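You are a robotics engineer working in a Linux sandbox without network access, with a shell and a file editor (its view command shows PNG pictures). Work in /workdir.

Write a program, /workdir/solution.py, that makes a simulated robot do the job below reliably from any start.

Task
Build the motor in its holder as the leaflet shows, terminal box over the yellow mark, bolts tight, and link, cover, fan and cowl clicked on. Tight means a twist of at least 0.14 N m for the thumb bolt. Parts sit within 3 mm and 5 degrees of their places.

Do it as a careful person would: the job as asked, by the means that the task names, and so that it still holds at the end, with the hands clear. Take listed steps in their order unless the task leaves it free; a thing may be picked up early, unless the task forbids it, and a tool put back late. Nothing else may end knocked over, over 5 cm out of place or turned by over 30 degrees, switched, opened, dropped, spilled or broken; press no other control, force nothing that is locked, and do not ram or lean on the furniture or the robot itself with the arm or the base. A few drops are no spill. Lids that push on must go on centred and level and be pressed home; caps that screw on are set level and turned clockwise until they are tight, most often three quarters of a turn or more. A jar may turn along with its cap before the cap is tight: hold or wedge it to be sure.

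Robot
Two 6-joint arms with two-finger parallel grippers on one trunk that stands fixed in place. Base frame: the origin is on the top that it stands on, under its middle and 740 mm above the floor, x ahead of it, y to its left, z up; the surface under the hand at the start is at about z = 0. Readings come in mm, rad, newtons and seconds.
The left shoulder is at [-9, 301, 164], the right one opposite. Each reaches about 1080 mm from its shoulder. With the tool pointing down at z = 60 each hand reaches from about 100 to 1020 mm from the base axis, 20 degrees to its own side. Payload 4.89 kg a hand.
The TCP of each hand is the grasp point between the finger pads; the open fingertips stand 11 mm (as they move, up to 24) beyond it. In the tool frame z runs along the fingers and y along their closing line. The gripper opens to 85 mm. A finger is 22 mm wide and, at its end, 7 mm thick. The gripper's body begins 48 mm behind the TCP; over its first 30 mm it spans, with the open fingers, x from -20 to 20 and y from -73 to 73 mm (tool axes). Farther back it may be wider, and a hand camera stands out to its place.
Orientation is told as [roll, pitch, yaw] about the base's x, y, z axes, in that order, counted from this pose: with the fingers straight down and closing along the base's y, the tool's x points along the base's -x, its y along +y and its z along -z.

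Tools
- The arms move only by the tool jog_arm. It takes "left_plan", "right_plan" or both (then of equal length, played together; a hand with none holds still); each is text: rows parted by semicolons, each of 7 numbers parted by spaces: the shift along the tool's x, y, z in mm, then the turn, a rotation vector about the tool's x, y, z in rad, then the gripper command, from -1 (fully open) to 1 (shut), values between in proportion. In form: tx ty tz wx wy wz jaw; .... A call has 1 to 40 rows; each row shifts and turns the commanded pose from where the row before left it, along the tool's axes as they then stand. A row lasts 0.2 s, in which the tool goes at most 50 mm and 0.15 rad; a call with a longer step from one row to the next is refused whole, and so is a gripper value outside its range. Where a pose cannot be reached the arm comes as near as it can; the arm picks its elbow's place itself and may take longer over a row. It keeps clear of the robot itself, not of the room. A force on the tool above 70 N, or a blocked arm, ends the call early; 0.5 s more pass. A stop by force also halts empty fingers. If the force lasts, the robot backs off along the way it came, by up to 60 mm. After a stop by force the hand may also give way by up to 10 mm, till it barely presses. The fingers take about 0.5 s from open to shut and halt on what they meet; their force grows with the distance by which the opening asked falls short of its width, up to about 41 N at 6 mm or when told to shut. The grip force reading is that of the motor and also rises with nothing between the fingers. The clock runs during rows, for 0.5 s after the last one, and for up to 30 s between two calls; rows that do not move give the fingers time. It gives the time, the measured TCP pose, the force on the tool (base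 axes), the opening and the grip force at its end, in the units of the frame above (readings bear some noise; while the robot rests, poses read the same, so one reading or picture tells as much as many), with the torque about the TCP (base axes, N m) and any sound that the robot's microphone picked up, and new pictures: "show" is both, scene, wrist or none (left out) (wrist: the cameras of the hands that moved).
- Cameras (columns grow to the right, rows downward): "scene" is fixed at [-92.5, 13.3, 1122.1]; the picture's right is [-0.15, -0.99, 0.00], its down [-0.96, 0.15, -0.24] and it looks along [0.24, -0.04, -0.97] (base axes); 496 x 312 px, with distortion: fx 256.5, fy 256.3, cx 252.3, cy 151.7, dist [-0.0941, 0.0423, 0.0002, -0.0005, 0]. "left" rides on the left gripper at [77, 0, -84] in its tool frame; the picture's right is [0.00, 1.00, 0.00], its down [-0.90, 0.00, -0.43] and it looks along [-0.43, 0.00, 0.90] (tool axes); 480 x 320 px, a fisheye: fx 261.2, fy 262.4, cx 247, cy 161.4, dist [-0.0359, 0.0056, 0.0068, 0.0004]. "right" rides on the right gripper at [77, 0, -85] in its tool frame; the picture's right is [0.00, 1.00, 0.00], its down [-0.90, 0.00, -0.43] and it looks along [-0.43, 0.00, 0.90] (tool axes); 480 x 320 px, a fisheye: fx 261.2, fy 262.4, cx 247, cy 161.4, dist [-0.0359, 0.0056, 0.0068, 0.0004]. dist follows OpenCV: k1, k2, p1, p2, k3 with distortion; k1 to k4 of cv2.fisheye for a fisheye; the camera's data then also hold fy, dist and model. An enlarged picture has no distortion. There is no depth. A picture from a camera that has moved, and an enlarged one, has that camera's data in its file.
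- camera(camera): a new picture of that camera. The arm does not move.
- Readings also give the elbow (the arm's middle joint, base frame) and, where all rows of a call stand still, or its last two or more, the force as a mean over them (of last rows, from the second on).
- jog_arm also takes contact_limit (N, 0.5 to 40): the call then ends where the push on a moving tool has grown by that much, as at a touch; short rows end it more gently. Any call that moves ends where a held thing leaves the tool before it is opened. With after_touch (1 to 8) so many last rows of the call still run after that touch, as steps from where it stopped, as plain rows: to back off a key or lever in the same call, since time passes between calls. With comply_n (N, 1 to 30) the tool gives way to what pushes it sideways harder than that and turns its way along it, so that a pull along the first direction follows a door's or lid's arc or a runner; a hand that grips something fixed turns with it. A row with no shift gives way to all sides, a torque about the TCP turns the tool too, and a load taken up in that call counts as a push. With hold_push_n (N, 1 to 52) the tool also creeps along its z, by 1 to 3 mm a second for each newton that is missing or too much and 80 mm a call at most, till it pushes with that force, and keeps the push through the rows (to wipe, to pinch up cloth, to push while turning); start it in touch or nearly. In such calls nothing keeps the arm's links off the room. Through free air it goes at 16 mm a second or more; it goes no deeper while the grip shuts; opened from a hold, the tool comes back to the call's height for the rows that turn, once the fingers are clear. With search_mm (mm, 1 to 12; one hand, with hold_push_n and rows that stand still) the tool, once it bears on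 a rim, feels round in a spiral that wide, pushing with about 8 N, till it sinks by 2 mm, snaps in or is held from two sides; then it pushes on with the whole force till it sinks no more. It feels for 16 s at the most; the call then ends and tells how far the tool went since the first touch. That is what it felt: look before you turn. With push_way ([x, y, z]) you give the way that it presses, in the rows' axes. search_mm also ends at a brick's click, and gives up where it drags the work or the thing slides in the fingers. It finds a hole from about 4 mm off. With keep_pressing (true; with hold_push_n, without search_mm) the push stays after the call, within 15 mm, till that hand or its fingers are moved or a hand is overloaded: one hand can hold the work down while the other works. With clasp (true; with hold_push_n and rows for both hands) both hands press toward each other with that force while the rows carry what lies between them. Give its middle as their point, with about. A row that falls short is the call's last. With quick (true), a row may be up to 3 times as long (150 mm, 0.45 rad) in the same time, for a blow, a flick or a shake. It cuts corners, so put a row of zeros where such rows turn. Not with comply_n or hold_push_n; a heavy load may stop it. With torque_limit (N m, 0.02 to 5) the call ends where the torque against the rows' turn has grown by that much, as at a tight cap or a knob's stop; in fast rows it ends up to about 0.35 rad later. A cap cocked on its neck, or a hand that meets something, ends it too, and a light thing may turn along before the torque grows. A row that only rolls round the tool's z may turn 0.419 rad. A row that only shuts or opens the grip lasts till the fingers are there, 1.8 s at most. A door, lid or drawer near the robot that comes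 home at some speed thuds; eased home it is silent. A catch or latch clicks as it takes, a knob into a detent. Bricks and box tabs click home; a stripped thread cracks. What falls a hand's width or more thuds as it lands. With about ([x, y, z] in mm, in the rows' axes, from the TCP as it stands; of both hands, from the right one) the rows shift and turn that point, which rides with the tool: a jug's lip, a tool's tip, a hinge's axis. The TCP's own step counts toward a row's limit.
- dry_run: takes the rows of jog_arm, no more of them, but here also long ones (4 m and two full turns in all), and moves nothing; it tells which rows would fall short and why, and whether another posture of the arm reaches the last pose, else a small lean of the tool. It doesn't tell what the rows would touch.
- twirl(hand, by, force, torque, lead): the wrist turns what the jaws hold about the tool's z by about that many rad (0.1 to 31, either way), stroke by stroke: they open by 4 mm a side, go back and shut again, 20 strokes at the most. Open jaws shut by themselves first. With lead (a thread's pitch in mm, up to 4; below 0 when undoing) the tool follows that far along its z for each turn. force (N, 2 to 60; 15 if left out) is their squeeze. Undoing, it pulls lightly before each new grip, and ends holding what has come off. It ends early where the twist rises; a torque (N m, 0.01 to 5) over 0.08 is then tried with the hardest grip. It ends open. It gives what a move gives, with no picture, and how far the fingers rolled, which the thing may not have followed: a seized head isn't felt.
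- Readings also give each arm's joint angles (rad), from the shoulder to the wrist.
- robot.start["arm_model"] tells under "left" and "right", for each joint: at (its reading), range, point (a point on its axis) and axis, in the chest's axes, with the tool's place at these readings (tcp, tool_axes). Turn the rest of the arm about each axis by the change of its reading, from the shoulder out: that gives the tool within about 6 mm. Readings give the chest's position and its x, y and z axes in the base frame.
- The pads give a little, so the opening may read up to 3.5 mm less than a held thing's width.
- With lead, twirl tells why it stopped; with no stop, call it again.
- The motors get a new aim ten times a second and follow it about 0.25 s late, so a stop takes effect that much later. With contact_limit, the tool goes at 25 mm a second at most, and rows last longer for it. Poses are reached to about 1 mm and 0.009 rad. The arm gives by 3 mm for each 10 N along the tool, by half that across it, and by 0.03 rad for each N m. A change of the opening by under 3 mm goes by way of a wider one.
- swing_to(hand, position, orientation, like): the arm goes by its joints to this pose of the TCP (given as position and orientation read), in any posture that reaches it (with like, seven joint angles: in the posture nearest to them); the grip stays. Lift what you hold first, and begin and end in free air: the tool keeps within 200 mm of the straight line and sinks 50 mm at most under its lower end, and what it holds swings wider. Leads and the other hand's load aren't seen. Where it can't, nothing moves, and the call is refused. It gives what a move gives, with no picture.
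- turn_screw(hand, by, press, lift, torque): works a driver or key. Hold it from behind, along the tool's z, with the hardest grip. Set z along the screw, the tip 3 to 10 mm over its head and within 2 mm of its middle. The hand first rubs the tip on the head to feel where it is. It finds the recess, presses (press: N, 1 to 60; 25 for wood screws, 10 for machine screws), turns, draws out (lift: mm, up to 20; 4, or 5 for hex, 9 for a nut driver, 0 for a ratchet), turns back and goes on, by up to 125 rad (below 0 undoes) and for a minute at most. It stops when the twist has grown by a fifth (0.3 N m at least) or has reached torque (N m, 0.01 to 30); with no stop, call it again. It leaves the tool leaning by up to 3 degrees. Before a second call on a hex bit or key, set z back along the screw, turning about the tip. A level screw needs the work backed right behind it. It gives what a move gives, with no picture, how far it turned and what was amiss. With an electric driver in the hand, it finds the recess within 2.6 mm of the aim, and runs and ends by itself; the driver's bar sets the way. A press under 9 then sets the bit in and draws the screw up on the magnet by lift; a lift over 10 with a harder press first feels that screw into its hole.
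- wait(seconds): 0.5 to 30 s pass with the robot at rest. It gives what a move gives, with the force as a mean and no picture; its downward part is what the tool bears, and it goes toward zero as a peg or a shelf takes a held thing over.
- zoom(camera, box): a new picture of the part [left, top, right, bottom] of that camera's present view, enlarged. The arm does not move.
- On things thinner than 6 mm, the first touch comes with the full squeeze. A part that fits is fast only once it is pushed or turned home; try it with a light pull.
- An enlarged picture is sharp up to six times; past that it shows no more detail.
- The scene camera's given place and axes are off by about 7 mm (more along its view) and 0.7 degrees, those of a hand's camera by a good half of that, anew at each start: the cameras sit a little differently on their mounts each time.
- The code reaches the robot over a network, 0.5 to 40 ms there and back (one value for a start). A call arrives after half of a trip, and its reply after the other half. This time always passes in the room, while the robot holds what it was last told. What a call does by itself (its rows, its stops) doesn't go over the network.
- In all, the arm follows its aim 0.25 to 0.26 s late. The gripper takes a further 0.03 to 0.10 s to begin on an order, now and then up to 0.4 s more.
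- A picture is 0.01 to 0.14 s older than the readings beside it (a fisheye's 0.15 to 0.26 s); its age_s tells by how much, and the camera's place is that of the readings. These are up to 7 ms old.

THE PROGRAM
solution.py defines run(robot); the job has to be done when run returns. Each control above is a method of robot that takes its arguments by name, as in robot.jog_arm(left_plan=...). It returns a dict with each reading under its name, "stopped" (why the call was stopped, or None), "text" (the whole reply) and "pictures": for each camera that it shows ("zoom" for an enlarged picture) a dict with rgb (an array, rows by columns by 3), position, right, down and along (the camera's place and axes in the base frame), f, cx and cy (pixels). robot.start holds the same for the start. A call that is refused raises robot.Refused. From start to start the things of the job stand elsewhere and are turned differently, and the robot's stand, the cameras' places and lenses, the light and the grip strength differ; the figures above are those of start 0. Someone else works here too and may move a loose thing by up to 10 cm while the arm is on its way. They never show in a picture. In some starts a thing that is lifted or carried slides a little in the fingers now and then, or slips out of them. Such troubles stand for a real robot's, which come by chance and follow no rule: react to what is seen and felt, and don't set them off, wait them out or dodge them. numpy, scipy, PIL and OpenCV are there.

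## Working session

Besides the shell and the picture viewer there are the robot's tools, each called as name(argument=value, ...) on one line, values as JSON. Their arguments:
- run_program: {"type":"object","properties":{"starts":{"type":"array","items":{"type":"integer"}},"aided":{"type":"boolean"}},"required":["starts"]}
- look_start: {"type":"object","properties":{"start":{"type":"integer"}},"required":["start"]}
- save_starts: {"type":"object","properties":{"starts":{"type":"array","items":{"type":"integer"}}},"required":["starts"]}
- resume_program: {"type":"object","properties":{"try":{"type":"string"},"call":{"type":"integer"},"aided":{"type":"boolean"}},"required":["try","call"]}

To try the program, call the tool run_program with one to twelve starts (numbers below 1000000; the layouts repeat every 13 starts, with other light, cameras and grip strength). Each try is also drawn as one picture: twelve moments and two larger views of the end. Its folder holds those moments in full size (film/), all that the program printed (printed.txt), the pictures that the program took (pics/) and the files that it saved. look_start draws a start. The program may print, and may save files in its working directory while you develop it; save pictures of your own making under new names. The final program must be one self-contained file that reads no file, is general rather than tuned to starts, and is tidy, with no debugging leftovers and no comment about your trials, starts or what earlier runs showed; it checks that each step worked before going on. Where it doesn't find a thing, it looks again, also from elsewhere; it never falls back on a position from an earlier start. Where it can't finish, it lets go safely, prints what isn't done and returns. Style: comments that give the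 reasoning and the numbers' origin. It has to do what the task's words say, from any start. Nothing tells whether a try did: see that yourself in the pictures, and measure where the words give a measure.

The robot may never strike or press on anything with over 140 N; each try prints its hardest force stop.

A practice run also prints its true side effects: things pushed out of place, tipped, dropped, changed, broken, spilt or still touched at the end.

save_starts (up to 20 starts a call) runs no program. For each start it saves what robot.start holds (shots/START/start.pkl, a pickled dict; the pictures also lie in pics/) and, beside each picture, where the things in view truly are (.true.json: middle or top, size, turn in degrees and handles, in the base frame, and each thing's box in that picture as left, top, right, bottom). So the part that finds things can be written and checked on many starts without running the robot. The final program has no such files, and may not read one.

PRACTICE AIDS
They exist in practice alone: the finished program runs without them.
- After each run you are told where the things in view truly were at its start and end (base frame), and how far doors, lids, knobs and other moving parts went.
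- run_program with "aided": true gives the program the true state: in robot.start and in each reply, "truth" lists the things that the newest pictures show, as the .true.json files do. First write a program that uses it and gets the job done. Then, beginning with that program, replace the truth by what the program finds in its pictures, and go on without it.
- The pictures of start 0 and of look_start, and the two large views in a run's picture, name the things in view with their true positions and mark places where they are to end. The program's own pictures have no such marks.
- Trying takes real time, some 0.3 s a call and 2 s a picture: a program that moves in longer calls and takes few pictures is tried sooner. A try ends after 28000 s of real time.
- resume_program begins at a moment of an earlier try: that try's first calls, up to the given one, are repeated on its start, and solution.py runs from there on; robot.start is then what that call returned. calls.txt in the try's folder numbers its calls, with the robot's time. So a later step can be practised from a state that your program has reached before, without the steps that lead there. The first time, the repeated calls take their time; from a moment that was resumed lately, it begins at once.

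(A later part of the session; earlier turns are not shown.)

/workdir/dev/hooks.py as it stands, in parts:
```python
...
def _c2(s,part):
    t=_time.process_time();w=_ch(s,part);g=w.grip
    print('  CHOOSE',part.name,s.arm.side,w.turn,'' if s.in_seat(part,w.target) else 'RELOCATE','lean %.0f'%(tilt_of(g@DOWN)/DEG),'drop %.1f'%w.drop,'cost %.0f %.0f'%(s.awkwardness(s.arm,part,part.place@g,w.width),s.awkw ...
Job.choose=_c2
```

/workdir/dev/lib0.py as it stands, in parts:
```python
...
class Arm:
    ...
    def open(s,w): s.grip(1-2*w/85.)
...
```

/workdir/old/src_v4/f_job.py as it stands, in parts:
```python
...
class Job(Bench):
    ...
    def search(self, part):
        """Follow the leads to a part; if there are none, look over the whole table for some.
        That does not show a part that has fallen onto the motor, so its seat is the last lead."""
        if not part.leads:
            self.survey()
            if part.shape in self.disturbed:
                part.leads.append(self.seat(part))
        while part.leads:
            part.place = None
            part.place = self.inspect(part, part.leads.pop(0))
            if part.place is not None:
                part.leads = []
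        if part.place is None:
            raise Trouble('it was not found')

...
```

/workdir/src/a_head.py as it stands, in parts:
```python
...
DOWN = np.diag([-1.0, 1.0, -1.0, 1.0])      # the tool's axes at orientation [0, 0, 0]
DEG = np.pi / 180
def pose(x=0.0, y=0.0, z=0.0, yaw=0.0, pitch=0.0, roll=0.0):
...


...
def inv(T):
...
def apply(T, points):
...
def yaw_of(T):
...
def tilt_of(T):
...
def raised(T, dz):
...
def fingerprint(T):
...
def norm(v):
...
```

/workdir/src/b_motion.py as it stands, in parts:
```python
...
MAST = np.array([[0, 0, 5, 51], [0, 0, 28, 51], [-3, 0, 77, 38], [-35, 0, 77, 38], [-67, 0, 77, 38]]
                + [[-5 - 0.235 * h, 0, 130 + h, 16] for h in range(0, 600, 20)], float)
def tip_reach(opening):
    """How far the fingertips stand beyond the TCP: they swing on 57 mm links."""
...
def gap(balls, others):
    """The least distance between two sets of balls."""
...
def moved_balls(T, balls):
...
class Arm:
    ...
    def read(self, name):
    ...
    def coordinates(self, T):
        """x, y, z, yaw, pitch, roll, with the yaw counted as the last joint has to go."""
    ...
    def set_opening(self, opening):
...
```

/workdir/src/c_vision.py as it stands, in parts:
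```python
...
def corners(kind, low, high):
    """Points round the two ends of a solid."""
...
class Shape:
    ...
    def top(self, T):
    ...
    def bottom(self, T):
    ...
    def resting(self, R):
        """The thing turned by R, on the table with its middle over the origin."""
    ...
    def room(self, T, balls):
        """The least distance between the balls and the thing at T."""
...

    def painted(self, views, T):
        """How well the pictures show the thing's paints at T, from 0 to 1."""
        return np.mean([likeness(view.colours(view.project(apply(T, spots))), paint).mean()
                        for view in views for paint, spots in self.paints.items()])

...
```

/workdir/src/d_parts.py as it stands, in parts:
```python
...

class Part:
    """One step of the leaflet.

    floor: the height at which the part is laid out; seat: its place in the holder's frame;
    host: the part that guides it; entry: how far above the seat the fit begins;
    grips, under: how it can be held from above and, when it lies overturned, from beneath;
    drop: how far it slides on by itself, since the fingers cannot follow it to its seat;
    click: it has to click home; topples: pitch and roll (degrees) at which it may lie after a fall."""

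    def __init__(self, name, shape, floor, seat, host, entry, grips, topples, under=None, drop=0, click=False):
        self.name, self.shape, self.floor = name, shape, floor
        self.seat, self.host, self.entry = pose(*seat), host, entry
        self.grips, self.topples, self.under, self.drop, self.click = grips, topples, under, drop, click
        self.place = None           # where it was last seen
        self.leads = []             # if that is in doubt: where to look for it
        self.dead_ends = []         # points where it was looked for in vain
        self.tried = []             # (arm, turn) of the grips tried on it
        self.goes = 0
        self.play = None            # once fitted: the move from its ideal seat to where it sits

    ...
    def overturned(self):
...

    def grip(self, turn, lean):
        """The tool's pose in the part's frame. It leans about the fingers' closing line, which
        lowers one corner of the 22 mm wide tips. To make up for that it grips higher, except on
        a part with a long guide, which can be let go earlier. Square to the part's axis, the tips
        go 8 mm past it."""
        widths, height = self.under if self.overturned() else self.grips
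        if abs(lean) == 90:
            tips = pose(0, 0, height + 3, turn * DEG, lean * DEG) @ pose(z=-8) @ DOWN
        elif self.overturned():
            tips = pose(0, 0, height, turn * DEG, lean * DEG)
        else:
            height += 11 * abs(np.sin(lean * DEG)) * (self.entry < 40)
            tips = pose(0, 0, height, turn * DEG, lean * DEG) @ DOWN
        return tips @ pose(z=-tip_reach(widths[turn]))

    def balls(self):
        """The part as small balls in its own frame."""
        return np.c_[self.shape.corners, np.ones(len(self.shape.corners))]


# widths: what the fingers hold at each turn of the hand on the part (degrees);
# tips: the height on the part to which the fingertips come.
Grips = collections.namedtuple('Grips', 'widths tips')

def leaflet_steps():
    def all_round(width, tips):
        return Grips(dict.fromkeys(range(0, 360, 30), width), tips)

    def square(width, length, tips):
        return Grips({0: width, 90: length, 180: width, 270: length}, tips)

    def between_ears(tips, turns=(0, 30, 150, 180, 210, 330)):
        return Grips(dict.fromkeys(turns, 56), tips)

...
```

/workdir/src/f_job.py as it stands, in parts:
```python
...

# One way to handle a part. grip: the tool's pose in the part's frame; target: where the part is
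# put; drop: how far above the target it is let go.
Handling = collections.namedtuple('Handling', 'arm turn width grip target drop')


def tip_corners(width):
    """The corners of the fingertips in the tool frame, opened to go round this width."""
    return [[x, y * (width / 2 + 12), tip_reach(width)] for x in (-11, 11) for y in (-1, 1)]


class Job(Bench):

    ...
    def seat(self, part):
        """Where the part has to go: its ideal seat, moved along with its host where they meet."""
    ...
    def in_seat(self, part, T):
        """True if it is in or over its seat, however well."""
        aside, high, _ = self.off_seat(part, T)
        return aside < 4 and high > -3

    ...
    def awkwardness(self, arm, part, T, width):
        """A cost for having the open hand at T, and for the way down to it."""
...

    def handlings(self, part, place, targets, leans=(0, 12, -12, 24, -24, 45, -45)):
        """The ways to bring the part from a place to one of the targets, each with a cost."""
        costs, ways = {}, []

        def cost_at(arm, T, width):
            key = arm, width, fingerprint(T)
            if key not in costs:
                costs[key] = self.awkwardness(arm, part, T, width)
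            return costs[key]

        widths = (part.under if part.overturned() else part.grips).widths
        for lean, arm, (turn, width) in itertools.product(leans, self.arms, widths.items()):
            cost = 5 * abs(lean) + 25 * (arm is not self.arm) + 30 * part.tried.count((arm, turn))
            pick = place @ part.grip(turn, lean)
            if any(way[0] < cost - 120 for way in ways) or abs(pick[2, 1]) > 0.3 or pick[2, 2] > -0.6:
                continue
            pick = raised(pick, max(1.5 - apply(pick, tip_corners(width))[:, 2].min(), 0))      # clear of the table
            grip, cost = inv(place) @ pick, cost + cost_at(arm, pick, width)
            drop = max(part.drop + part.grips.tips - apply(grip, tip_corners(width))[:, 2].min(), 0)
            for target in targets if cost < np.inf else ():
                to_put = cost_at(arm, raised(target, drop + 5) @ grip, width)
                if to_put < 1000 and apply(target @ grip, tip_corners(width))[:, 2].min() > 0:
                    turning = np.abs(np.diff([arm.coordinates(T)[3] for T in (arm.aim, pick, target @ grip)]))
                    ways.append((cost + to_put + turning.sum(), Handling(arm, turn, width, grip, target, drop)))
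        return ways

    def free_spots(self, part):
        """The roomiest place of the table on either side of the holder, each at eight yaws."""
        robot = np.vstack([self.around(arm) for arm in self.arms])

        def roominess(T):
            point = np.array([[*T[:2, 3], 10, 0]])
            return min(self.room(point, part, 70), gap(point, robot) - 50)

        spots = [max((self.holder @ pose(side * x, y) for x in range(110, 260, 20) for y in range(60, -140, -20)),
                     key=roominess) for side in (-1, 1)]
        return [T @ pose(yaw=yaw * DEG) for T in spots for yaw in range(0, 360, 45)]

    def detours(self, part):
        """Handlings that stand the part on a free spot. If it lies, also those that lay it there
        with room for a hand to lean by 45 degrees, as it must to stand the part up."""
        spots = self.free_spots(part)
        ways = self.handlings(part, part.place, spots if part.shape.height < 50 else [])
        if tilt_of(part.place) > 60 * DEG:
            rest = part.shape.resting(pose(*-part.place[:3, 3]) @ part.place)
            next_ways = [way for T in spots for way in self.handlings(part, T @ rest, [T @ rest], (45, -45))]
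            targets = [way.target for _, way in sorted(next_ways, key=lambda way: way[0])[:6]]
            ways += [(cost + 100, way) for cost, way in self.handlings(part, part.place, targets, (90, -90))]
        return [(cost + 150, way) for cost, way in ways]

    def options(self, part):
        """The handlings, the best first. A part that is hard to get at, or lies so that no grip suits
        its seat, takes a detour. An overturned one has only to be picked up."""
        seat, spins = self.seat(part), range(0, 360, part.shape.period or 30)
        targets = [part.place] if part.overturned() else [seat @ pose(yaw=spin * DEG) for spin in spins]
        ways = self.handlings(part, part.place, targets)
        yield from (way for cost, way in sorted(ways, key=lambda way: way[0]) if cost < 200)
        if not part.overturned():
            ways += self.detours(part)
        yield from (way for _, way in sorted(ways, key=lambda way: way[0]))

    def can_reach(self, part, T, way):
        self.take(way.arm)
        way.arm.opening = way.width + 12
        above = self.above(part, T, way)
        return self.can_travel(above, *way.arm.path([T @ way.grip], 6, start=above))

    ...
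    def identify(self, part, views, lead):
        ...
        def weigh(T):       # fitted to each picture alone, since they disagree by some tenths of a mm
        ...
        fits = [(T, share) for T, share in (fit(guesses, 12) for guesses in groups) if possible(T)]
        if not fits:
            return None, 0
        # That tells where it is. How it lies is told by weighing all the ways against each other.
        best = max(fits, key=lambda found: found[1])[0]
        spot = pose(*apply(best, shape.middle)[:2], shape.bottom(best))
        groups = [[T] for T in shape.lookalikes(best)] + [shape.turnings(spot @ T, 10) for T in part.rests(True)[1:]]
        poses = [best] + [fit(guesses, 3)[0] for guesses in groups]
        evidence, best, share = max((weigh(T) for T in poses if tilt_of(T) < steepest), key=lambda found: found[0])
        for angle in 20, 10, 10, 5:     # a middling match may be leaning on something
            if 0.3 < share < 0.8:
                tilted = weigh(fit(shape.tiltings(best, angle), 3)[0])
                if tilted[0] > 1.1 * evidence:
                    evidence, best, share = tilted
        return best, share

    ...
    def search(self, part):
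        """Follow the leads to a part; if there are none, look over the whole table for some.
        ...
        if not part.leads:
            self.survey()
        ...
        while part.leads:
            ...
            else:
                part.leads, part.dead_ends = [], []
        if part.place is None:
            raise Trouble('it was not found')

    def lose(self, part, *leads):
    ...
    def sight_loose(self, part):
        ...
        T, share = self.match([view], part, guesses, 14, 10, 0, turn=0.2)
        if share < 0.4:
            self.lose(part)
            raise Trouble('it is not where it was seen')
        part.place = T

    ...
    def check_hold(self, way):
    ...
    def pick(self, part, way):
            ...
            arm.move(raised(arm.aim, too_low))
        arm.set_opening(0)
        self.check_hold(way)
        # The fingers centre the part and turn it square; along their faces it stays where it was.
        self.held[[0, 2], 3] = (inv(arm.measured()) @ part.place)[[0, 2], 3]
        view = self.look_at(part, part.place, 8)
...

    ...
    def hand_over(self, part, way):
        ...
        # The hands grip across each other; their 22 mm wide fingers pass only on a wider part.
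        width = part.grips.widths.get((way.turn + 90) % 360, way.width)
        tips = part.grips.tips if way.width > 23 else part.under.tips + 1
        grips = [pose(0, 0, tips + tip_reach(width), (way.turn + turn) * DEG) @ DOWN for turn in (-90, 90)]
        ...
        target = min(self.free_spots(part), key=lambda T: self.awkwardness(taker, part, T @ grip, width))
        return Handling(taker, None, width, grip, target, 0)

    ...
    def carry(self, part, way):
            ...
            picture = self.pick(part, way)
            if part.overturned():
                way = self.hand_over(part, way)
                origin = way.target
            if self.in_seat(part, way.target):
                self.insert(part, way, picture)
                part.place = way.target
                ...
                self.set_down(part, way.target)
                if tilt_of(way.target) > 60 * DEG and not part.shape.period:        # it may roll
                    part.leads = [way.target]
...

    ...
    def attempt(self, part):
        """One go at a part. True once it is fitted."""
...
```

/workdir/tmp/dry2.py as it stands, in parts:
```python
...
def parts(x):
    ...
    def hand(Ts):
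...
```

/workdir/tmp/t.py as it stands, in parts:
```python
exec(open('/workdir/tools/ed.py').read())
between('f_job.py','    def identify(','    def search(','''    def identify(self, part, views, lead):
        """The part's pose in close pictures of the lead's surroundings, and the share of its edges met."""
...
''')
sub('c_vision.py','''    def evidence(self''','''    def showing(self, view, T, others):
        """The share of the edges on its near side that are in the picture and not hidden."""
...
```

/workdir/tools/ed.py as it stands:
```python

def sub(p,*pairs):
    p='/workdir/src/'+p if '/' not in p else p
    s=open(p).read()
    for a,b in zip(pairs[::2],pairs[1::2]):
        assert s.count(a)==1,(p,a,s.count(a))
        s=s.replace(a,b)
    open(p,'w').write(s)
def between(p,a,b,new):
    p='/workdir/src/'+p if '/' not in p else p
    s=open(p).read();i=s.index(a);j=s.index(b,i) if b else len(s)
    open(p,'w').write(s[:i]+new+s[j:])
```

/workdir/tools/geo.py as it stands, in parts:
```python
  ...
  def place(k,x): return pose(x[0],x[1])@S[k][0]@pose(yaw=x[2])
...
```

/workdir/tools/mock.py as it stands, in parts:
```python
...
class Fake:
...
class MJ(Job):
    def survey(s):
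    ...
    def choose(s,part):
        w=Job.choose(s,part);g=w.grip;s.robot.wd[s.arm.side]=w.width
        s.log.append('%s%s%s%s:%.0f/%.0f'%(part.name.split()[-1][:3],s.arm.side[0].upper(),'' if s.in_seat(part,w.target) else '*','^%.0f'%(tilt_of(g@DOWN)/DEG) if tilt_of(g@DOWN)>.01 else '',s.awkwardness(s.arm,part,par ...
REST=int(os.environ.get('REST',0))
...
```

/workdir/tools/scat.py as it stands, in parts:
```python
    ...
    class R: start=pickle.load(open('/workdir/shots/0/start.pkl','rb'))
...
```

```bash
cd /workdir; export OMP_NUM_THREADS=1 OPENBLAS_NUM_THREADS=1; pkill -f tools/ids.py
python - <<'E'
exec(open('/workdir/tools/ed.py').read())
sub('f_job.py',"return aside < 4 and high > -3","return aside < 4 and high > -6",
"""        evidence, best, share = max((weigh(T) for T in poses if tilt_of(T) < steepest), key=lambda found: found[0])
""","""        poses = [T for T in poses if tilt_of(T) < steepest and shape.bottom(T) > -3]
        evidence, best, share = max(map(weigh, poses), key=lambda found: found[0])
""",
"""            else:
                part.leads, part.dead_ends = [], []
""","""            else:
                part.leads = []
""",
"""        if share < 0.4:
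            self.lose(part)""","""        if share < 0.4:
            part.dead_ends.append(apply(part.place, part.shape.middle))
            self.lose(part)""",
"""        arm.set_opening(0)
        self.check_hold(way)
        # The fingers""","""        arm.set_opening(0)
        self.check_hold(way)
        part.dead_ends = []
        # The fingers""")
E
cat > tools/mc.py <<'E'
# Monte Carlo: can fallen parts be gripped?
import sys
argv=sys.argv;sys.argv=argv[:1];__name__='x'
exec(open('/workdir/tools/mock.py').read())
from multiprocessing import Pool
def sample(seed):
    rng=np.random.default_rng(seed);l=int(rng.integers(13));R=Fake(l);J=R.J=MJ(R);J.l=l;J.log=[];J.W=np.eye(4)
    J.look_round=lambda *a:[];J.stands=lambda *a:[];J.survey();k=int(rng.integers(13));p=J.parts[k]
    for q in J.parts[:k]: q.play=np.eye(4);q.place=J.holder@q.seat
    rests=p.rests(True);rests=rests[1:] if p.floor else rests
    body=np.vstack([MAST]+[[[*a.base[:2],16,95]] for a in J.arms])
    lo,hi=p.shape.corners[::2],p.shape.corners[1::2];B=np.vstack([lo+(hi-lo)*f for f in np.linspace(0,1,6)]);B=np.c_[B,np.full(len(B),.3)]
    def free(T):
        b=moved_balls(T,B);return J.room(b,p)>0 and gap(b,body)>0
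    while True:
        xy=p.place[:2,3]+(J.seat(p)-p.place)[:2,3]*rng.random()+rng.normal(0,25,2)
        T=pose(*xy,0,rng.random()*7)@rests[rng.integers(len(rests))]
        if free(T):break
    a=rng.random()*7;hit=False
    for _ in range(int(rng.exponential(70))):
        N=pose(np.cos(a),np.sin(a))@T
        if not free(N):hit=True;break
        T=N
    p.place=T;return J,p,l,hit
def one(seed):
    J,p,l,hit=sample(seed);t=time.process_time()
    w=next(J.options(p),None)
    c=np.inf if w is None else J.awkwardness(w.arm,p,p.place@w.grip,*([w.opening] if hasattr(w,'opening') else [w.width]))
    return seed,l,p.name,round(tilt_of(p.place)/DEG),apply(p.place,p.shape.middle).round(),hit,c,time.process_time()-t
sys.modules['x']=sys.modules['__main__']
if argv[0].endswith('mc.py'):
    seeds=range(int(argv[1])) if len(argv)==2 else list(map(int,argv[1:]))
    with Pool(2) as P: O=P.map(one,seeds,2)
    for o in O:
        if o[6]>400: print(*o[:6],'%.0f'%o[6],'cpu %.0f'%o[7])
    print(len(O),'hit',sum(o[5] for o in O),'none',sum(o[6]==np.inf for o in O),'touch',sum(1000<=o[6]<np.inf for o in O))
    print(' '.join(str(o[0]) for o in O if o[6]>400))
E
timeout 570 python tools/mc.py 400
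```

```text
2 10 link 90 [52. 58.  8.] False 1174 cpu 0
5 8 second bolt 84 [ 234. -126.    7.] True inf cpu 0
9 5 fan 150 [ 187. -158.   12.] False inf cpu 0
12 7 link 90 [127. 126.  11.] True 1062 cpu 0
14 1 second bolt 84 [ 107. -294.    7.] True inf cpu 0
17 9 second bolt 84 [ 276. -222.    7.] False inf cpu 0
18 11 rotor 90 [ 58. 235.  16.] False 1067 cpu 0
19 7 rotor 90 [275.  41.  16.] True 1063 cpu 0
23 0 first bolt 84 [ 290. -124.    7.] False 1059 cpu 0
27 0 first bolt 84 [ 323. -142.    7.] False inf cpu 0
33 11 rotor 90 [ 50. 238.  16.] True inf cpu 0
37 2 first bolt 84 [411.  60.   7.] True inf cpu 0
42 1 second bolt 84 [ 262. -104.    7.] True inf cpu 0
47 1 first bolt 84 [256. -49.   7.] True inf cpu 0
55 12 second bolt 84 [ 242. -139.    7.] False 1056 cpu 0
68 6 sleeve 90 [309. 308.   8.] True 1067 cpu 0
76 7 second bolt 84 [205. -38.   7.] True inf cpu 0
78 9 rotor 90 [226. -95.  16.] True inf cpu 0
80 11 first bolt 84 [-14. 110.   7.] True inf cpu 0
90 8 cover 90 [128.  49.  12.] True inf cpu 0
96 10 first bolt 84 [ 211. -142.    7.] False inf cpu 0
100 9 second bolt 84 [ 270. -185.    7.] True inf cpu 0
103 7 cover 90 [103. 315.  15.] True inf cpu 0
104 9 second bolt 84 [ 278. -117.    7.] False inf cpu 0
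114 2 first bolt 84 [ 274. -154.    7.] False inf cpu 0
115 8 first bolt 84 [287.  -3.   7.] True inf cpu 0
118 5 cowl 90 [ 152. -337.   28.] True inf cpu 0
122 11 second bolt 84 [ 60. 257.   7.] False inf cpu 0
130 9 rotor 90 [ 281. -103.   16.] True inf cpu 0
141 5 first bolt 84 [ 207. -177.    7.] True inf cpu 0
143 12 rotor 90 [ 254. -143.   16.] True inf cpu 0
144 4 second bolt 84 [ 296. -171.    7.] True 1067 cpu 0
146 11 second bolt 84 [ 56. 261.   7.] False inf cpu 0
159 11 second bolt 84 [-64.  57.   7.] True inf cpu 0
163 5 second bolt 84 [ 220. -114.    7.] True inf cpu 0
166 12 first bolt 84 [ 267. -119.    7.] True inf cpu 0
169 11 sleeve 0 [40. 81.  5.] True inf cpu 1
178 7 first bolt 84 [255.   6.   7.] True inf cpu 0
181 9 second bolt 84 [  31. -312.    7.] True inf cpu 0
198 5 second bolt 84 [ 207. -178.    7.] False inf cpu 0
202 2 cover 90 [51. 44. 15.] False inf cpu 0
209 9 link 90 [40. 48.  8.] True inf cpu 0
221 4 rotor 90 [ 297. -120.   16.] True inf cpu 0
237 10 sleeve 90 [351. 280.   8.] True 1068 cpu 0
245 12 rotor 90 [ 262. -111.   16.] True 1150 cpu 0
253 7 link 90 [167. 146.  11.] True inf cpu 0
255 2 second bolt 84 [ 250. -224.    7.] False 1066 cpu 0
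256 5 first bolt 84 [ 193. -131.    7.] False inf cpu 0
257 9 first bolt 84 [347. -46.   7.] True inf cpu 0
270 7 rotor 90 [233. -45.  16.] True inf cpu 0
271 12 second bolt 84 [ 215. -216.    7.] True inf cpu 0
272 1 rotor 90 [242. -92.  16.] True inf cpu 0
276 8 second bolt 84 [ 245. -158.    7.] True inf cpu 0
278 6 first bolt 84 [292. -16.   7.] True inf cpu 0
299 10 first bolt 84 [ 260. -168.    7.] False inf cpu 0
305 4 first bolt 84 [285. -44.   7.] True inf cpu 0
320 3 second bolt 84 [ 271. -131.    7.] True 1061 cpu 0
329 8 link 90 [302. 321.   8.] True inf cpu 0
334 8 rotor 90 [202. -81.  16.] True inf cpu 0
359 6 rotor 90 [266.   1.  16.] False inf cpu 0
370 4 second bolt 84 [ 268. -115.    7.] True inf cpu 0
386 4 link 90 [127.   6.   8.] True inf cpu 0
400 hit 132 none 50 touch 12
2 5 9 12 14 17 18 19 23 27 33 37 42 47 55 68 76 78 80 90 96 100 103 104 114 115 118 122 130 141 143 144 146 159 163 166 169 178 181 198 202 209 221 237 245 253 255 256 257 270 271 272 276 278 299 305 320 329 334 359 370 386
```

```bash
cd /workdir; export OMP_NUM_THREADS=1 OPENBLAS_NUM_THREADS=1
echo 2 5 9 12 14 17 18 19 23 27 33 37 42 47 55 68 76 78 80 90 96 100 103 104 114 115 118 122 130 141 143 144 146 159 163 166 169 178 181 198 202 209 221 237 245 253 255 256 257 270 271 272 276 278 299 305 320 329 334 359 370 386 > tmp/hard.txt
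cat > tmp/p1.py <<'E'
exec(open('/workdir/tools/mc.py').read())
def pinches(shape,T):
    lo,hi=shape.corners[::2],shape.corners[1::2]
    P=apply(T,np.vstack([lo+(hi-lo)*f for f in np.linspace(0,1,16)]))
    k=np.argmin(np.abs(T[2,[2,0]]))
    ax=T[:2,2] if tilt_of(T)>20*DEG and tilt_of(T)<160*DEG else T[:2,0]
    mid=apply(T,shape.middle);out=[]
    for yaw in range(0,360,30):
        for x in range(-49,50,7):
            F=pose(*mid[:2],0,np.arctan2(ax[1],ax[0])+yaw*DEG)@pose(x)
            def between(half,turn):
                Q=apply(inv(F@pose(yaw=turn*DEG)),P);return Q[abs(Q[:,0])<half]
            Q=between(11,0)
            if not len(between(5,0)):continue
            w=np.ptp(Q[:,1])
            if w>70 or np.ptp(between(7,0)[:,1])<w-1 or min(np.ptp(between(11,t)[:,1]) for t in(-8,8))<w-.5:continue
            y=(Q[:,1].max()+Q[:,1].min())/2;z=Q[abs(Q[:,1]-y)>w/2-.5,2].max()
            out.append((F@pose(0,y,z-5),w,yaw,x))
    return out
def two(seed):
    J,p,l,hit=sample(seed);t=time.process_time();best={};old=np.inf
    for arm in J.arms:
      if not p.overturned():
        for turn,w in p.grips.widths.items():
          for lean in(90,-90):
            pick=p.place@p.grip(turn,lean)
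            if abs(pick[2,1])>.3 or pick[2,2]>-.6:continue
            pick=raised(pick,max(1.5-apply(pick,tip_corners(w))[:,2].min(),0));old=min(old,J.awkwardness(arm,p,pick,w))
    PP=pinches(p.shape,p.place)
    for F,w,yaw,x in PP:
        for lean in(0,20,-20,40,-40):
            pick=F@pose(pitch=lean*DEG)@DOWN@pose(z=-tip_reach(w))
            up=max(1.5-apply(pick,tip_corners(w))[:,2].min(),0)
            if up>(4.5 if not lean else 2):continue
            pick=raised(pick,up)
            for arm in J.arms:
                for m in(0,6):
                    best[m]=min(best.get(m,(np.inf,)),(round(min(J.awkwardness(arm,p,pick,w-m),9999)),round(w),yaw,x,lean))
    return seed,p.name,len(PP),'%.0f'%old,best.get(0),best.get(6),round(time.process_time()-t)
with Pool(2) as P:
    O=P.map(two,list(map(int,open('/workdir/tmp/hard.txt').read().split())))
for o in O:
    if not o[4] or o[4][0]>400:print(*o)
print(sum(float(o[3])<400 for o in O),[o[0] for o in O if float(o[3])<400],[sum(bool(o[k]) and o[k][0]<400 for o in O) for k in(4,5)],len(O),max(o[-1] for o in O))
E
timeout 570 python tmp/p1.py
```

```text
18 rotor 32 1067 (1056, 10, 180, -28, 0) (47, 10, 180, -28, 0) 1
33 rotor 32 inf (9999, 10, 0, -49, -40) (9999, 10, 0, -49, -40) 1
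270 rotor 32 inf (1064, 10, 0, 28, 0) (1057, 10, 0, 28, 0) 1
0 [] [59, 60] 62 1
```

```bash
cd /workdir; export OMP_NUM_THREADS=1 OPENBLAS_NUM_THREADS=1; cp -r src old/src_v6b
python - <<'E'
exec(open('/workdir/tools/ed.py').read())
sub('c_vision.py',"""    def painted(self, views, T):""",'''    def waists(self, T):
        """Where fingers can close on the thing as it lies at T, as (frame, width): the frame is level,
        its y runs across and its origin is at the widest place. That has to be well within the 22 mm
        pads, and no narrower at a slight turn, or the thing would swivel as they close."""
        ends = apply(T, self.corners)
        points = np.linspace(ends[::2], ends[1::2], 16).reshape(-1, 3)
        ahead = T[:2, 2] if abs(T[2, 2]) < 0.94 else T[:2, 0]
        middle = pose(*apply(T, self.middle), np.arctan2(ahead[1], ahead[0]))

        def strip(frame, half):
            local = apply(inv(frame), points)
            return local[np.abs(local[:, 0]) < half]

        for yaw, x in itertools.product(range(0, 360, 30), range(-49, 50, 7)):
            frame = middle @ pose(yaw=yaw * DEG) @ pose(x)
            if len(strip(frame, 5)):
                _, y, z = strip(frame, 7).T
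                width, aside = np.ptp(y), (y.max() + y.min()) / 2
                left, wider, right = (np.ptp(strip(frame @ pose(yaw=turn), 15)[:, 1]) for turn in (-0.15, 0, 0.15))
                if width < 70 and wider < width + 1 and min(left, right) > width - 0.5:
                    yield frame @ pose(0, aside, z[np.abs(y - aside) > width / 2 - 0.2].max()), width

    def painted(self, views, T):''')
between('d_parts.py',"    def grip(self, turn, lean):","    def balls(self):",'''    def proper_grips(self, leans=(0, 12, -12, 24, -24, 45, -45)):
        """The grips that fix the part's pose in the hand. The hand leans about the fingers' closing
        line, which lowers one corner of the 22 mm wide tips. To make up for that it grips higher,
        except on a part with a long guide, which can be let go earlier."""
        widths, height = self.under if self.overturned() else self.top
        for lean, (turn, width) in itertools.product(leans, widths.items()):
            tips = pose(0, 0, height, turn * DEG, lean * DEG)
            if not self.overturned():
                tips = raised(tips, 11 * abs(np.sin(lean * DEG)) * (self.entry < 40)) @ DOWN
            yield Grip(tips @ pose(z=-tip_reach(width)), width, turn, 5 * abs(lean))

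    def rough_grips(self):
        """Any grips that will shift the part from where it lies; best upright, deep and in its middle."""
        grips, middle = [], apply(self.place, self.shape.middle)
        for frame, width in self.shape.waists(self.place):
            for lean, depth in itertools.product((0, 20, -20, 40, -40), (7, 3.5)):
                if frame[2, 3] > depth + 11 * abs(np.sin(lean * DEG)):
                    tool = raised(frame, -depth) @ pose(pitch=lean * DEG) @ DOWN @ pose(z=-tip_reach(width))
                    cost = 2 * abs(lean) + 2 * norm(frame[:2, 3] - middle[:2]) + 10 * (7 - depth)
                    grips.append(Grip(inv(self.place) @ tool, width, round(yaw_of(frame) / DEG, -1), cost))
        return sorted(grips, key=lambda grip: grip.cost)

''')
between('d_parts.py',"# widths: what the fingers hold","def leaflet_steps","")
sub('d_parts.py',"""class Part:
""","""# How a part may be held. widths: what the fingers hold at each turn of the hand on the part
# (degrees); tips: the height on the part to which the fingertips come.
Hold = collections.namedtuple('Hold', 'widths tips')
# One such grip. tool: the tool's pose in the part's frame.
Grip = collections.namedtuple('Grip', 'tool width turn cost')


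class Part:
""","    grips, under: how","    top, under: how",
"entry, grips, topples, under=None","entry, top, topples, under=None",
"self.grips, self.topples, self.under, self.drop, self.click = grips,","self.top, self.topples, self.under, self.drop, self.click = top,",
"return Grips(dict.fromkeys(range","return Hold(dict.fromkeys(range","return Grips({0","return Hold({0","return Grips(dict.fromkeys(turns","return Hold(dict.fromkeys(turns")
between('f_job.py',"# One way to handle a part.","def tip_corners","""# One way to handle a part. grip: the tool's pose in the part's frame; target: where the part is
# put; drop: how far above the target it is let go; purpose: one of the four below.
Handling = collections.namedtuple('Handling', 'arm turn width grip target drop purpose cost')
FIT, TURN_OVER, STAND, LAY = 'fit it', 'turn it over', 'stand it on the table', 'lay it down as it lay'


def cheapest_first(ways):
    return sorted(ways, key=lambda way: way.cost)


""")
between('f_job.py',"    def handlings(self","    def free_spots",'''    def handlings(self, part, place, grips, targets, purpose):
        """The ways to bring the part from a place to one of the targets with one of the grips."""
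        costs, ways = {}, []

        def cost_at(arm, T, width):
            key = arm, width, fingerprint(T)
            if key not in costs:
                costs[key] = self.awkwardness(arm, part, T, width)
            return costs[key]

        for (tool, width, turn, cost), arm in itertools.product(grips, self.arms):
            cost += {STAND: 150, LAY: 400}.get(purpose, 0)
            cost += 25 * (arm is not self.arm) + 30 * part.tried.count((arm, turn))
            pick = place @ tool
            if any(way.cost < cost - 120 for way in ways) or abs(pick[2, 1]) > 0.3 or pick[2, 2] > -0.6:
                continue
            pick = raised(pick, max(1.5 - apply(pick, tip_corners(width))[:, 2].min(), 0))      # clear of the table
            grip, cost = inv(place) @ pick, cost + cost_at(arm, pick, width)
            drop = max(part.drop + part.top.tips - apply(grip, tip_corners(width))[:, 2].min(), 0)
            for target in targets if cost < np.inf else ():
                to_put = cost_at(arm, raised(target, drop * (purpose == FIT) + 5) @ grip, width)
                if to_put < 1000 and apply(target @ grip, tip_corners(width))[:, 2].min() > -1:
                    turning = np.abs(np.diff([arm.coordinates(T)[3] for T in (arm.aim, pick, target @ grip)]))
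                    ways.append(Handling(arm, turn, width, grip, target, drop, purpose, cost + to_put + turning.sum()))
        return cheapest_first(ways)

''')
between('f_job.py',"    def detours(self","    def can_reach",'''    def detours(self, part):
        """Handlings that stand the part on a free spot, or lay it there with room for a proper grip.
        To stand up what lies on its side, the hand has to lean by 45 degrees."""
        spots = self.free_spots(part)
        rest = part.shape.resting(pose(*-part.place[:3, 3]) @ part.place)
        beds = [T @ rest for T in spots if self.room(moved_balls(T @ rest, part.balls()), part) > 5]
        grips = list(part.proper_grips((45, -45) if abs(rest[2, 2]) < 0.5 else (0,)))
        next_ways = [way for T in beds for way in self.handlings(part, T, grips, [T], LAY)[:1]]
        beds = [way.target for way in cheapest_first(next_ways)[:6]] or beds
        ways = self.handlings(part, part.place, part.rough_grips(), beds, LAY)
        if part.shape.height < 50 and not part.overturned():
            ways += self.handlings(part, part.place, part.proper_grips(), spots, STAND)
        return ways

    def options(self, part):
        """The handlings, the best first. A part that is hard to get at, or lies so that no grip suits
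        its seat, takes a detour. An overturned one has only to be picked up."""
        if part.overturned():
            ways = self.handlings(part, part.place, part.proper_grips(), [part.place], TURN_OVER)
        else:
            seats = [self.seat(part) @ pose(yaw=spin * DEG) for spin in range(0, 360, part.shape.period or 30)]
            ways = self.handlings(part, part.place, part.proper_grips(), seats, FIT)
        yield from (way for way in ways if way.cost < 200)
        yield from cheapest_first(ways + self.detours(part))

''')
sub('f_job.py',"width = part.grips.widths.get(","width = part.top.widths.get(","tips = part.grips.tips if","tips = part.top.tips if",
"return Handling(taker, None, width, grip, target, 0)","return Handling(taker, None, width, grip, target, 0, STAND, 0)",
"""            if part.overturned():
                way = self.hand_over""","""            if way.purpose == TURN_OVER:
                way = self.hand_over""",
"""            if self.in_seat(part, way.target):
                self.insert""","""            if way.purpose == FIT:
                self.insert""",
"if tilt_of(way.target) > 60 * DEG and not part.shape.period:        # it may roll","if way.purpose == LAY:      # it may roll or tip")
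sub('/workdir/tools/mock.py',"p.grips.widths","p.top.widths","'' if s.in_seat(part,w.target) else '*'","{FIT:'',STAND:'*',LAY:'~',TURN_OVER:'@'}[w.purpose]")
sub('/workdir/dev/hooks.py',"'' if s.in_seat(part,w.target) else 'RELOCATE'","{FIT:'',STAND:'STAND',LAY:'LAY w%.0f'%w.width,TURN_OVER:'OVER'}[w.purpose]","(tilt_of(g@DOWN)/DEG)","(tilt_of(part.place@g@DOWN)/DEG)")
between('/workdir/tools/mc.py',"def one(seed)",None,'''def one(seed):
    import io,contextlib
    J,p,l,hit=sample(seed);t=time.process_time();J.log=[];T=p.place;o=io.StringIO();ok=False
    J.robot.start=J.robot.start;J.open_catches=lambda:-1
    try:
        for _ in range(5):
            if J.attempt(p):ok=True;break
    except Trouble as e:J.log.append(str(e))
    return seed,l,p.name,round(tilt_of(T)/DEG),apply(T,p.shape.middle).round(),hit,ok,' '.join(J.log),round(time.process_time()-t)
sys.modules['x']=sys.modules['__main__']
if argv[0].endswith('mc.py'):
    seeds=range(*map(int,argv[1].split('-'))) if '-' in argv[1] else list(map(int,argv[1:]))
    with Pool(2) as P: O=P.map(one,seeds,2)
    touch=lambda o:re.search(r':1\\d\\d\\d',o[7])
    for o in O:
        if not o[6] or touch(o) or os.environ.get('ALL'): print(*o)
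    print(len(O),'hit',sum(o[5] for o in O),'failed',sum(not o[6] for o in O),'touch',sum(bool(touch(o)) for o in O),'max cpu',max(o[8] for o in O))
''')
E
timeout 570 python tools/mc.py $(cat tmp/hard.txt)
```

```text
33 11 rotor 90 [ 50. 238.  16.] True True rotR~^90:1066/0 rotR^45:0/30 6
42 1 second bolt 84 [ 262. -104.    7.] True False neither hand can get at it 1
181 9 second bolt 84 [  31. -312.    7.] True False neither hand can get at it 1
270 7 rotor 90 [233. -45.  16.] True True rotL~^90:1059/0 rotR^45:16/30 5
276 8 second bolt 84 [ 245. -158.    7.] True True bolL~^51:1064/0 bolL^45:0/0 3
62 hit 44 failed 2 touch 3 max cpu 11
```

```bash
cd /workdir; ls; ls src dev tools; wc -l src/*.py dev/*.py
```

```text
dev
old
pics
runs
shots
solution.py
src
start0
tmp
tools
dev:
dbg.py
drop.py
e1.py
e2.py
e3.py
e4.py
e5.py
e6.py
e7.py
e7a.py
e7b.py
e8.py
e9.py
flip.py
hooks.py
lib0.py
quiet.py
scatter.py

src:
a_head.py
b_motion.py
c_vision.py
d_parts.py
e_bench.py
f_job.py

tools:
brief.sh
common.py
ed.py
fitrep.py
geo.py
ids.py
idt.py
idt2.py
idv.py
ins.py
insp.py
mc.py
mkdrop.py
mkslid.py
mock.py
mont.py
moves.py
o.sh
refit.py
scat.py
seg.sh
show.py
slid2.py
slides.py
slrep.py
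surv.py
tr.py
under.py
    85 src/a_head.py
   229 src/b_motion.py
   406 src/c_vision.py
   201 src/d_parts.py
   264 src/e_bench.py
   595 src/f_job.py
    34 dev/dbg.py
    17 dev/drop.py
    18 dev/e1.py
    13 dev/e2.py
    20 dev/e3.py
    23 dev/e4.py
    26 dev/e5.py
    49 dev/e6.py
    76 dev/e7.py
     7 dev/e7a.py
     4 dev/e7b.py
    17 dev/e8.py
    14 dev/e9.py
    31 dev/flip.py
    50 dev/hooks.py
    71 dev/lib0.py
     5 dev/quiet.py
    46 dev/scatter.py
  2301 total
```

```bash
cd /workdir; cat src/a_head.py src/b_motion.py
```

```text
import collections
import functools
import itertools

import cv2
import numpy as np
from scipy.optimize import least_squares
from scipy.spatial.distance import cdist
from scipy.spatial.transform import Rotation

# ---------------------------------------------------------------------------
# Poses: 4 x 4 matrices in the base frame, mm and rad
# ---------------------------------------------------------------------------

DOWN = np.diag([-1.0, 1.0, -1.0, 1.0])      # the tool's axes at orientation [0, 0, 0]
DEG = np.pi / 180


def pose(x=0.0, y=0.0, z=0.0, yaw=0.0, pitch=0.0, roll=0.0):
    T = np.eye(4)
    T[:3, :3] = Rotation.from_euler('xyz', [roll, pitch, yaw]).as_matrix()
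    T[:3, 3] = x, y, z
    return T


def nudge(v):
    """The pose that shifts by v[:3] and turns by the rotation vector v[3:]."""
    T = np.eye(4)
    T[:3, :3] = Rotation.from_rotvec(v[3:]).as_matrix()
    T[:3, 3] = v[:3]
    return T


def inv(T):
    return np.linalg.inv(T)


def apply(T, points):
    return np.asarray(points, float) @ T[:3, :3].T + T[:3, 3]


def as_vector(T):
    return np.r_[T[:3, 3], Rotation.from_matrix(T[:3, :3]).as_rotvec()]


def wrap(angle, period=2 * np.pi):
    return (angle + period / 2) % period - period / 2


def yaw_of(T):
    return np.arctan2(T[1, 0], T[0, 0])


def tilt_of(T):
    return np.arccos(np.clip(T[2, 2], -1, 1))


def raised(T, dz):
    return pose(z=dz) @ T


def at_height(T, z):
    return raised(T, z - T[2, 3])


def fingerprint(T):
    return (np.round(T, 2) + 0.0).tobytes()      # adding 0.0 turns -0.0 into 0.0


def norm(v):
    return np.linalg.norm(v, axis=-1)


def unit(v):
    return v / (norm(v)[..., None] + 1e-12)


class Trouble(Exception):
    """A step did not work out; the caller may try it again."""


class Jam(Trouble):
    """A part would not go into its seat."""


# ---------------------------------------------------------------------------
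# The arms: kinematics, clearance and moves
# ---------------------------------------------------------------------------

# Link lengths, read from robot.start["arm_model"].
SHOULDER_Z, UPPER_ARM, FOREARM, WRIST, HAND = 164.0, 425.0, 392.0, 100.0, 242.0
SHOULDER_SIDE, HAND_SIDE = 138.0, 134.0      # offsets from the plane of the forearm
STIFFNESS = 2.7                              # N for each mm that the tool is told to go too far

# The robot is modelled by balls (x, y, z, radius), sized so that they touch within about 10 mm
# of where dry_run refuses. These are the camera mast between the arms: foot, bracket and pole.
MAST = np.array([[0, 0, 5, 51], [0, 0, 28, 51], [-3, 0, 77, 38], [-35, 0, 77, 38], [-67, 0, 77, 38]]
                + [[-5 - 0.235 * h, 0, 130 + h, 16] for h in range(0, 600, 20)], float)


def tip_reach(opening):
    """How far the fingertips stand beyond the TCP: they swing on 57 mm links."""
    return np.sqrt(57.0 ** 2 - (opening / 2 - 5.4) ** 2) - 32.6


def hand_balls(opening):
    """The hand and its camera in the tool frame."""
    half, tip = opening / 2, tip_reach(opening)
    balls = [[0, 0, -80, 40], [0, 0, -115, 45], [0, 0, -150, 45], [0, 0, -185, 45],
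             [0, 0, -220, 45], [0, 0, -255, 45], [80, 0, -98, 22], [52, 0, -112, 22]]
    for s in (-1, 1):
        balls += [[x, s * (half + 3.5), tip - z, 4] for x in (-7, 0, 7) for z in (3.5, 10, 17)]
        balls += [[0, s * (half + 8), tip - 30, 11], [0, s * (half + 14), tip - 52, 17],
                  [0, s * (42 + half / 4), -61, 21]]
    return np.array(balls, float)


def gap(balls, others):
    """The least distance between two sets of balls."""
    return (cdist(balls[:, :3], others[:, :3]) - balls[:, 3:] - others[:, 3]).min()


def moved_balls(T, balls):
    return np.column_stack([apply(T, balls[:, :3]), balls[:, 3]])


def ball_chain(a, b, radius, count):
    return np.append(a, radius) + np.outer(np.arange(count) / (count - 1), np.append(b - a, 0))


class Arm:
    """One arm. It keeps track of the commanded pose (aim), from which jog_arm's rows count."""

    def __init__(self, robot, side, readings):
        self.robot, self.side, self.readings = robot, side, readings
        self.sign = 1 if side == 'left' else -1
        self.base = np.array([60.0, 420.0 * self.sign, SHOULDER_Z])
        self.aim = self.measured()
        self.opening = 85.0         # as commanded
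        self.mount = MOUNT          # the camera's pose in the tool frame, until it is calibrated
        self.heard = ''

    # Readings

    def read(self, name):
        return np.array(self.readings[self.side + '_' + name], float)

    def measured(self):
        roll, pitch, yaw = self.read('orientation')
        return pose(*self.read('position'), yaw, pitch, roll) @ DOWN

    def width(self):
        return float(self.read('grip_width'))

    def call(self, tool, **arguments):
        reply = getattr(self.robot, tool)(**arguments)
        self.readings.update(reply)
        self.heard += str(reply.get('heard', ''))
        return reply

    # Geometry

    def posture(self, T):
        """For a tool pose, elbow up: the arm's heading, its last joint's angle (twist), the
        wrist's distance from the shoulder (span) and the links' balls. None if out of reach."""
        along = T[:3, 2]
        knuckle = T[:3, 3] - HAND * along
        dx, dy = (knuckle - self.base)[:2]
        reach = np.hypot(dx, dy)
        if reach < HAND_SIDE + 10:
            return None
        heading = np.arctan2(dy, dx) + self.sign * np.arcsin(HAND_SIDE / reach)
        out = np.array([np.cos(heading), np.sin(heading), 0])
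        side = self.sign * np.array([out[1], -out[0], 0])
        link = unit(self.sign * np.cross(side, along))
        wrist = knuckle - WRIST * link - HAND_SIDE * side
        r, z = (wrist - self.base) @ out, wrist[2] - SHOULDER_Z
        span = np.hypot(r, z)
        if not 100 < span < UPPER_ARM + FOREARM - 10:
            return None
        lift = np.arctan2(z, r) + np.arccos(
            (UPPER_ARM ** 2 + span ** 2 - FOREARM ** 2) / (2 * UPPER_ARM * span))
        elbow = self.base + UPPER_ARM * (np.cos(lift) * out + [0, 0, np.sin(lift)])
        offset = SHOULDER_SIDE * side
        upper = np.vstack([[*self.base[:2], 16, 105], ball_chain(self.base * [1, 1, 0], self.base, 76, 5),
                           ball_chain(self.base, self.base + 1.1 * offset, 80, 5),
                           ball_chain(self.base + offset, elbow + offset, 45, 12)])
        lower = np.vstack([ball_chain(elbow + offset, elbow, 50, 4), ball_chain(elbow, wrist, 43, 12),
                           ball_chain(wrist, knuckle - WRIST * link, 36, 6),
                           ball_chain(knuckle - (WRIST + 28) * link, knuckle, 39, 6)])
        twist = np.arctan2(np.cross(link, T[:3, 0]) @ along, -link @ T[:3, 0])
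        return dict(heading=heading, twist=twist, span=span, upper=upper, lower=lower)

    def balls(self, T):
        p = self.posture(T)
        return np.vstack([p['upper'], p['lower'], moved_balls(T, hand_balls(85))])

    def outer_balls(self, T, hand):
        """The hand and the links from the elbow on."""
        p = self.posture(T)
        return np.vstack([moved_balls(T, hand)] + ([p['lower']] if p else []))

    def clearance(self, T, hand, around):
        """The room (mm) that arm and hand have at a tool pose, from the arm itself and from the
        balls around. Its limits count too: dry_run stops the span at 153 mm, and the last joint
        ends at 175 degrees."""
        p = self.posture(T)
        if p is None or abs(p['heading']) > 165 * DEG:
            return -100.0
        hand = moved_balls(T, hand)
        return min(p['span'] - 153, 2 * (168 - abs(p['twist']) / DEG),
                   gap(hand, p['upper']), gap(np.vstack([hand, p['lower']]), around))

    def coordinates(self, T):
        """x, y, z, yaw, pitch, roll, with the yaw counted as the last joint has to go."""
        roll, pitch, yaw = Rotation.from_matrix((T @ DOWN)[:3, :3]).as_euler('xyz')
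        p = self.posture(T)
        middle = p['heading'] + p['twist'] if p else 0.0
        return np.r_[T[:3, 3], middle + wrap(yaw - middle), pitch, roll]

    def path(self, targets, step=45.0, turn=0.14, start=None):
        """The poses of the rows that lead from the aim through the targets in straight lines."""
        poses, a = [], self.coordinates(self.aim if start is None else start)
        for b in map(self.coordinates, targets):
            n = int(np.ceil(max(norm((b - a)[:3]) / step, np.abs(b - a)[3:].sum() / turn) - 1e-6))
            poses += [pose(*(a + (b - a) * i / n)) @ DOWN for i in range(1, n + 1)]
            a = b
        return poses or [targets[-1]]

    def polar(self, heading, reach, z):
        """Tool down, last joint in its middle; the heading counts outward from straight ahead."""
        return pose(*self.base[:2], z, self.sign * heading) @ pose(reach, -self.sign * HAND_SIDE) @ DOWN

    def parking_way(self):
        """Up, then round the base toward the mast: that turns the shoulder, which stands out
        sideways, to the back and leaves the table about this arm's foot to the other arm."""
        return [self.polar(-heading * DEG, 300 - heading, 620) for heading in (50, 67, 84, 100)]

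    # Moves

    def plan(self, poses):
        jaw = np.clip(1 - self.opening / 42.5, -1, 1)
        rows = [np.r_[as_vector(inv(a) @ b), jaw] for a, b in zip([self.aim] + poses, poses)]
        return {self.side + '_plan': ';'.join(' '.join('%.5f' % v for v in row) for row in rows)}

    def can_go(self, targets):
        try:
            reply = self.robot.dry_run(**self.plan(self.path(targets, 400, 0.7)))
        except self.robot.Refused:
            return False
        return 'fall short' not in reply['text']

    def follow(self, poses, **options):
        """Jog through the poses. Gives why it stopped, or None; after a stop or a push the
        commanded pose is where the tool got to."""
        for i in range(0, len(poses), 40):
            rows = poses[i:i + 40]
            reply = self.call('jog_arm', **self.plan(rows), **options)
            stop = reply['stopped'] or ('out of reach' if 'out of reach' in reply['text'] else None)
            self.aim = self.measured() if stop or 'hold_push_n' in options else rows[-1]
            if stop:
                return stop
        return None

    def move(self, *targets, step=45.0):
        """Go through free air. The arm misses by more after a long last row, so that is split up.
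        Where the robot itself is in the way, the hand goes back as it came, lest it be trapped."""
        poses = [self.aim] + self.path(targets, step)
        stop = self.follow(poses[1:-1] + self.path(poses[-1:], 15, start=poses[-2]) + poses[-1:])
        misses = [norm(as_vector(inv(T) @ self.measured()) * [1, 1, 1, 80, 80, 80]) for T in poses]
        if misses[-1] > (4 if stop else 15):
            self.aim = self.measured()
            if stop == 'out of reach':
                self.follow(self.path(poses[np.argmin(misses)::-1], step))
            raise Trouble(stop or 'the %s arm did not get there' % self.side)

    def settle(self, T):
        """Go to T exactly. Part of the error stays from move to move and part is drawn anew at
        each approach (0.6 mm), so only 70 % of it is corrected at a time."""
        self.move(T, step=15)
        for _ in range(4):
            error = as_vector(inv(T) @ self.measured())
            if norm(error[:2]) < 0.7 and abs(error[2]) < 1.2 and norm(error[3:]) < 0.01:
                break
            self.aim = T @ nudge(0.7 * error)
            self.move(raised(T, 2), T)

    def lower(self, z, step=1.6):
        """Sink to the height z, by default at 8 mm/s, where a touch on steel stays gentle.
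        True if it touched; the commanded pose then stays on its line."""
        T = at_height(self.aim, z)
        touched = self.follow(self.path([T], step), contact_limit=6) is not None
        if touched:
            self.aim = at_height(T, self.measured()[2, 3])
        return touched

    def press(self, force):
        """Push down with about this force and ease off again."""
        self.follow(self.path([raised(self.aim, -force / STIFFNESS)], 1.3))
        self.follow([at_height(self.aim, self.measured()[2, 3])])

    def feel_in(self, force):
        """Let the held part, which bears on a rim, feel for its hole."""
        self.follow([self.aim] * 3, hold_push_n=force, search_mm=4, push_way=(-self.aim[2, :3]).tolist())

    def set_opening(self, opening):
        self.opening = opening
        self.follow([self.aim])

    def holds(self, width):
        """The pads give, so the opening reads up to 3.5 mm less than what they hold."""
        return self.opening < width and width - 3.5 < self.width() < width + 1.5
```

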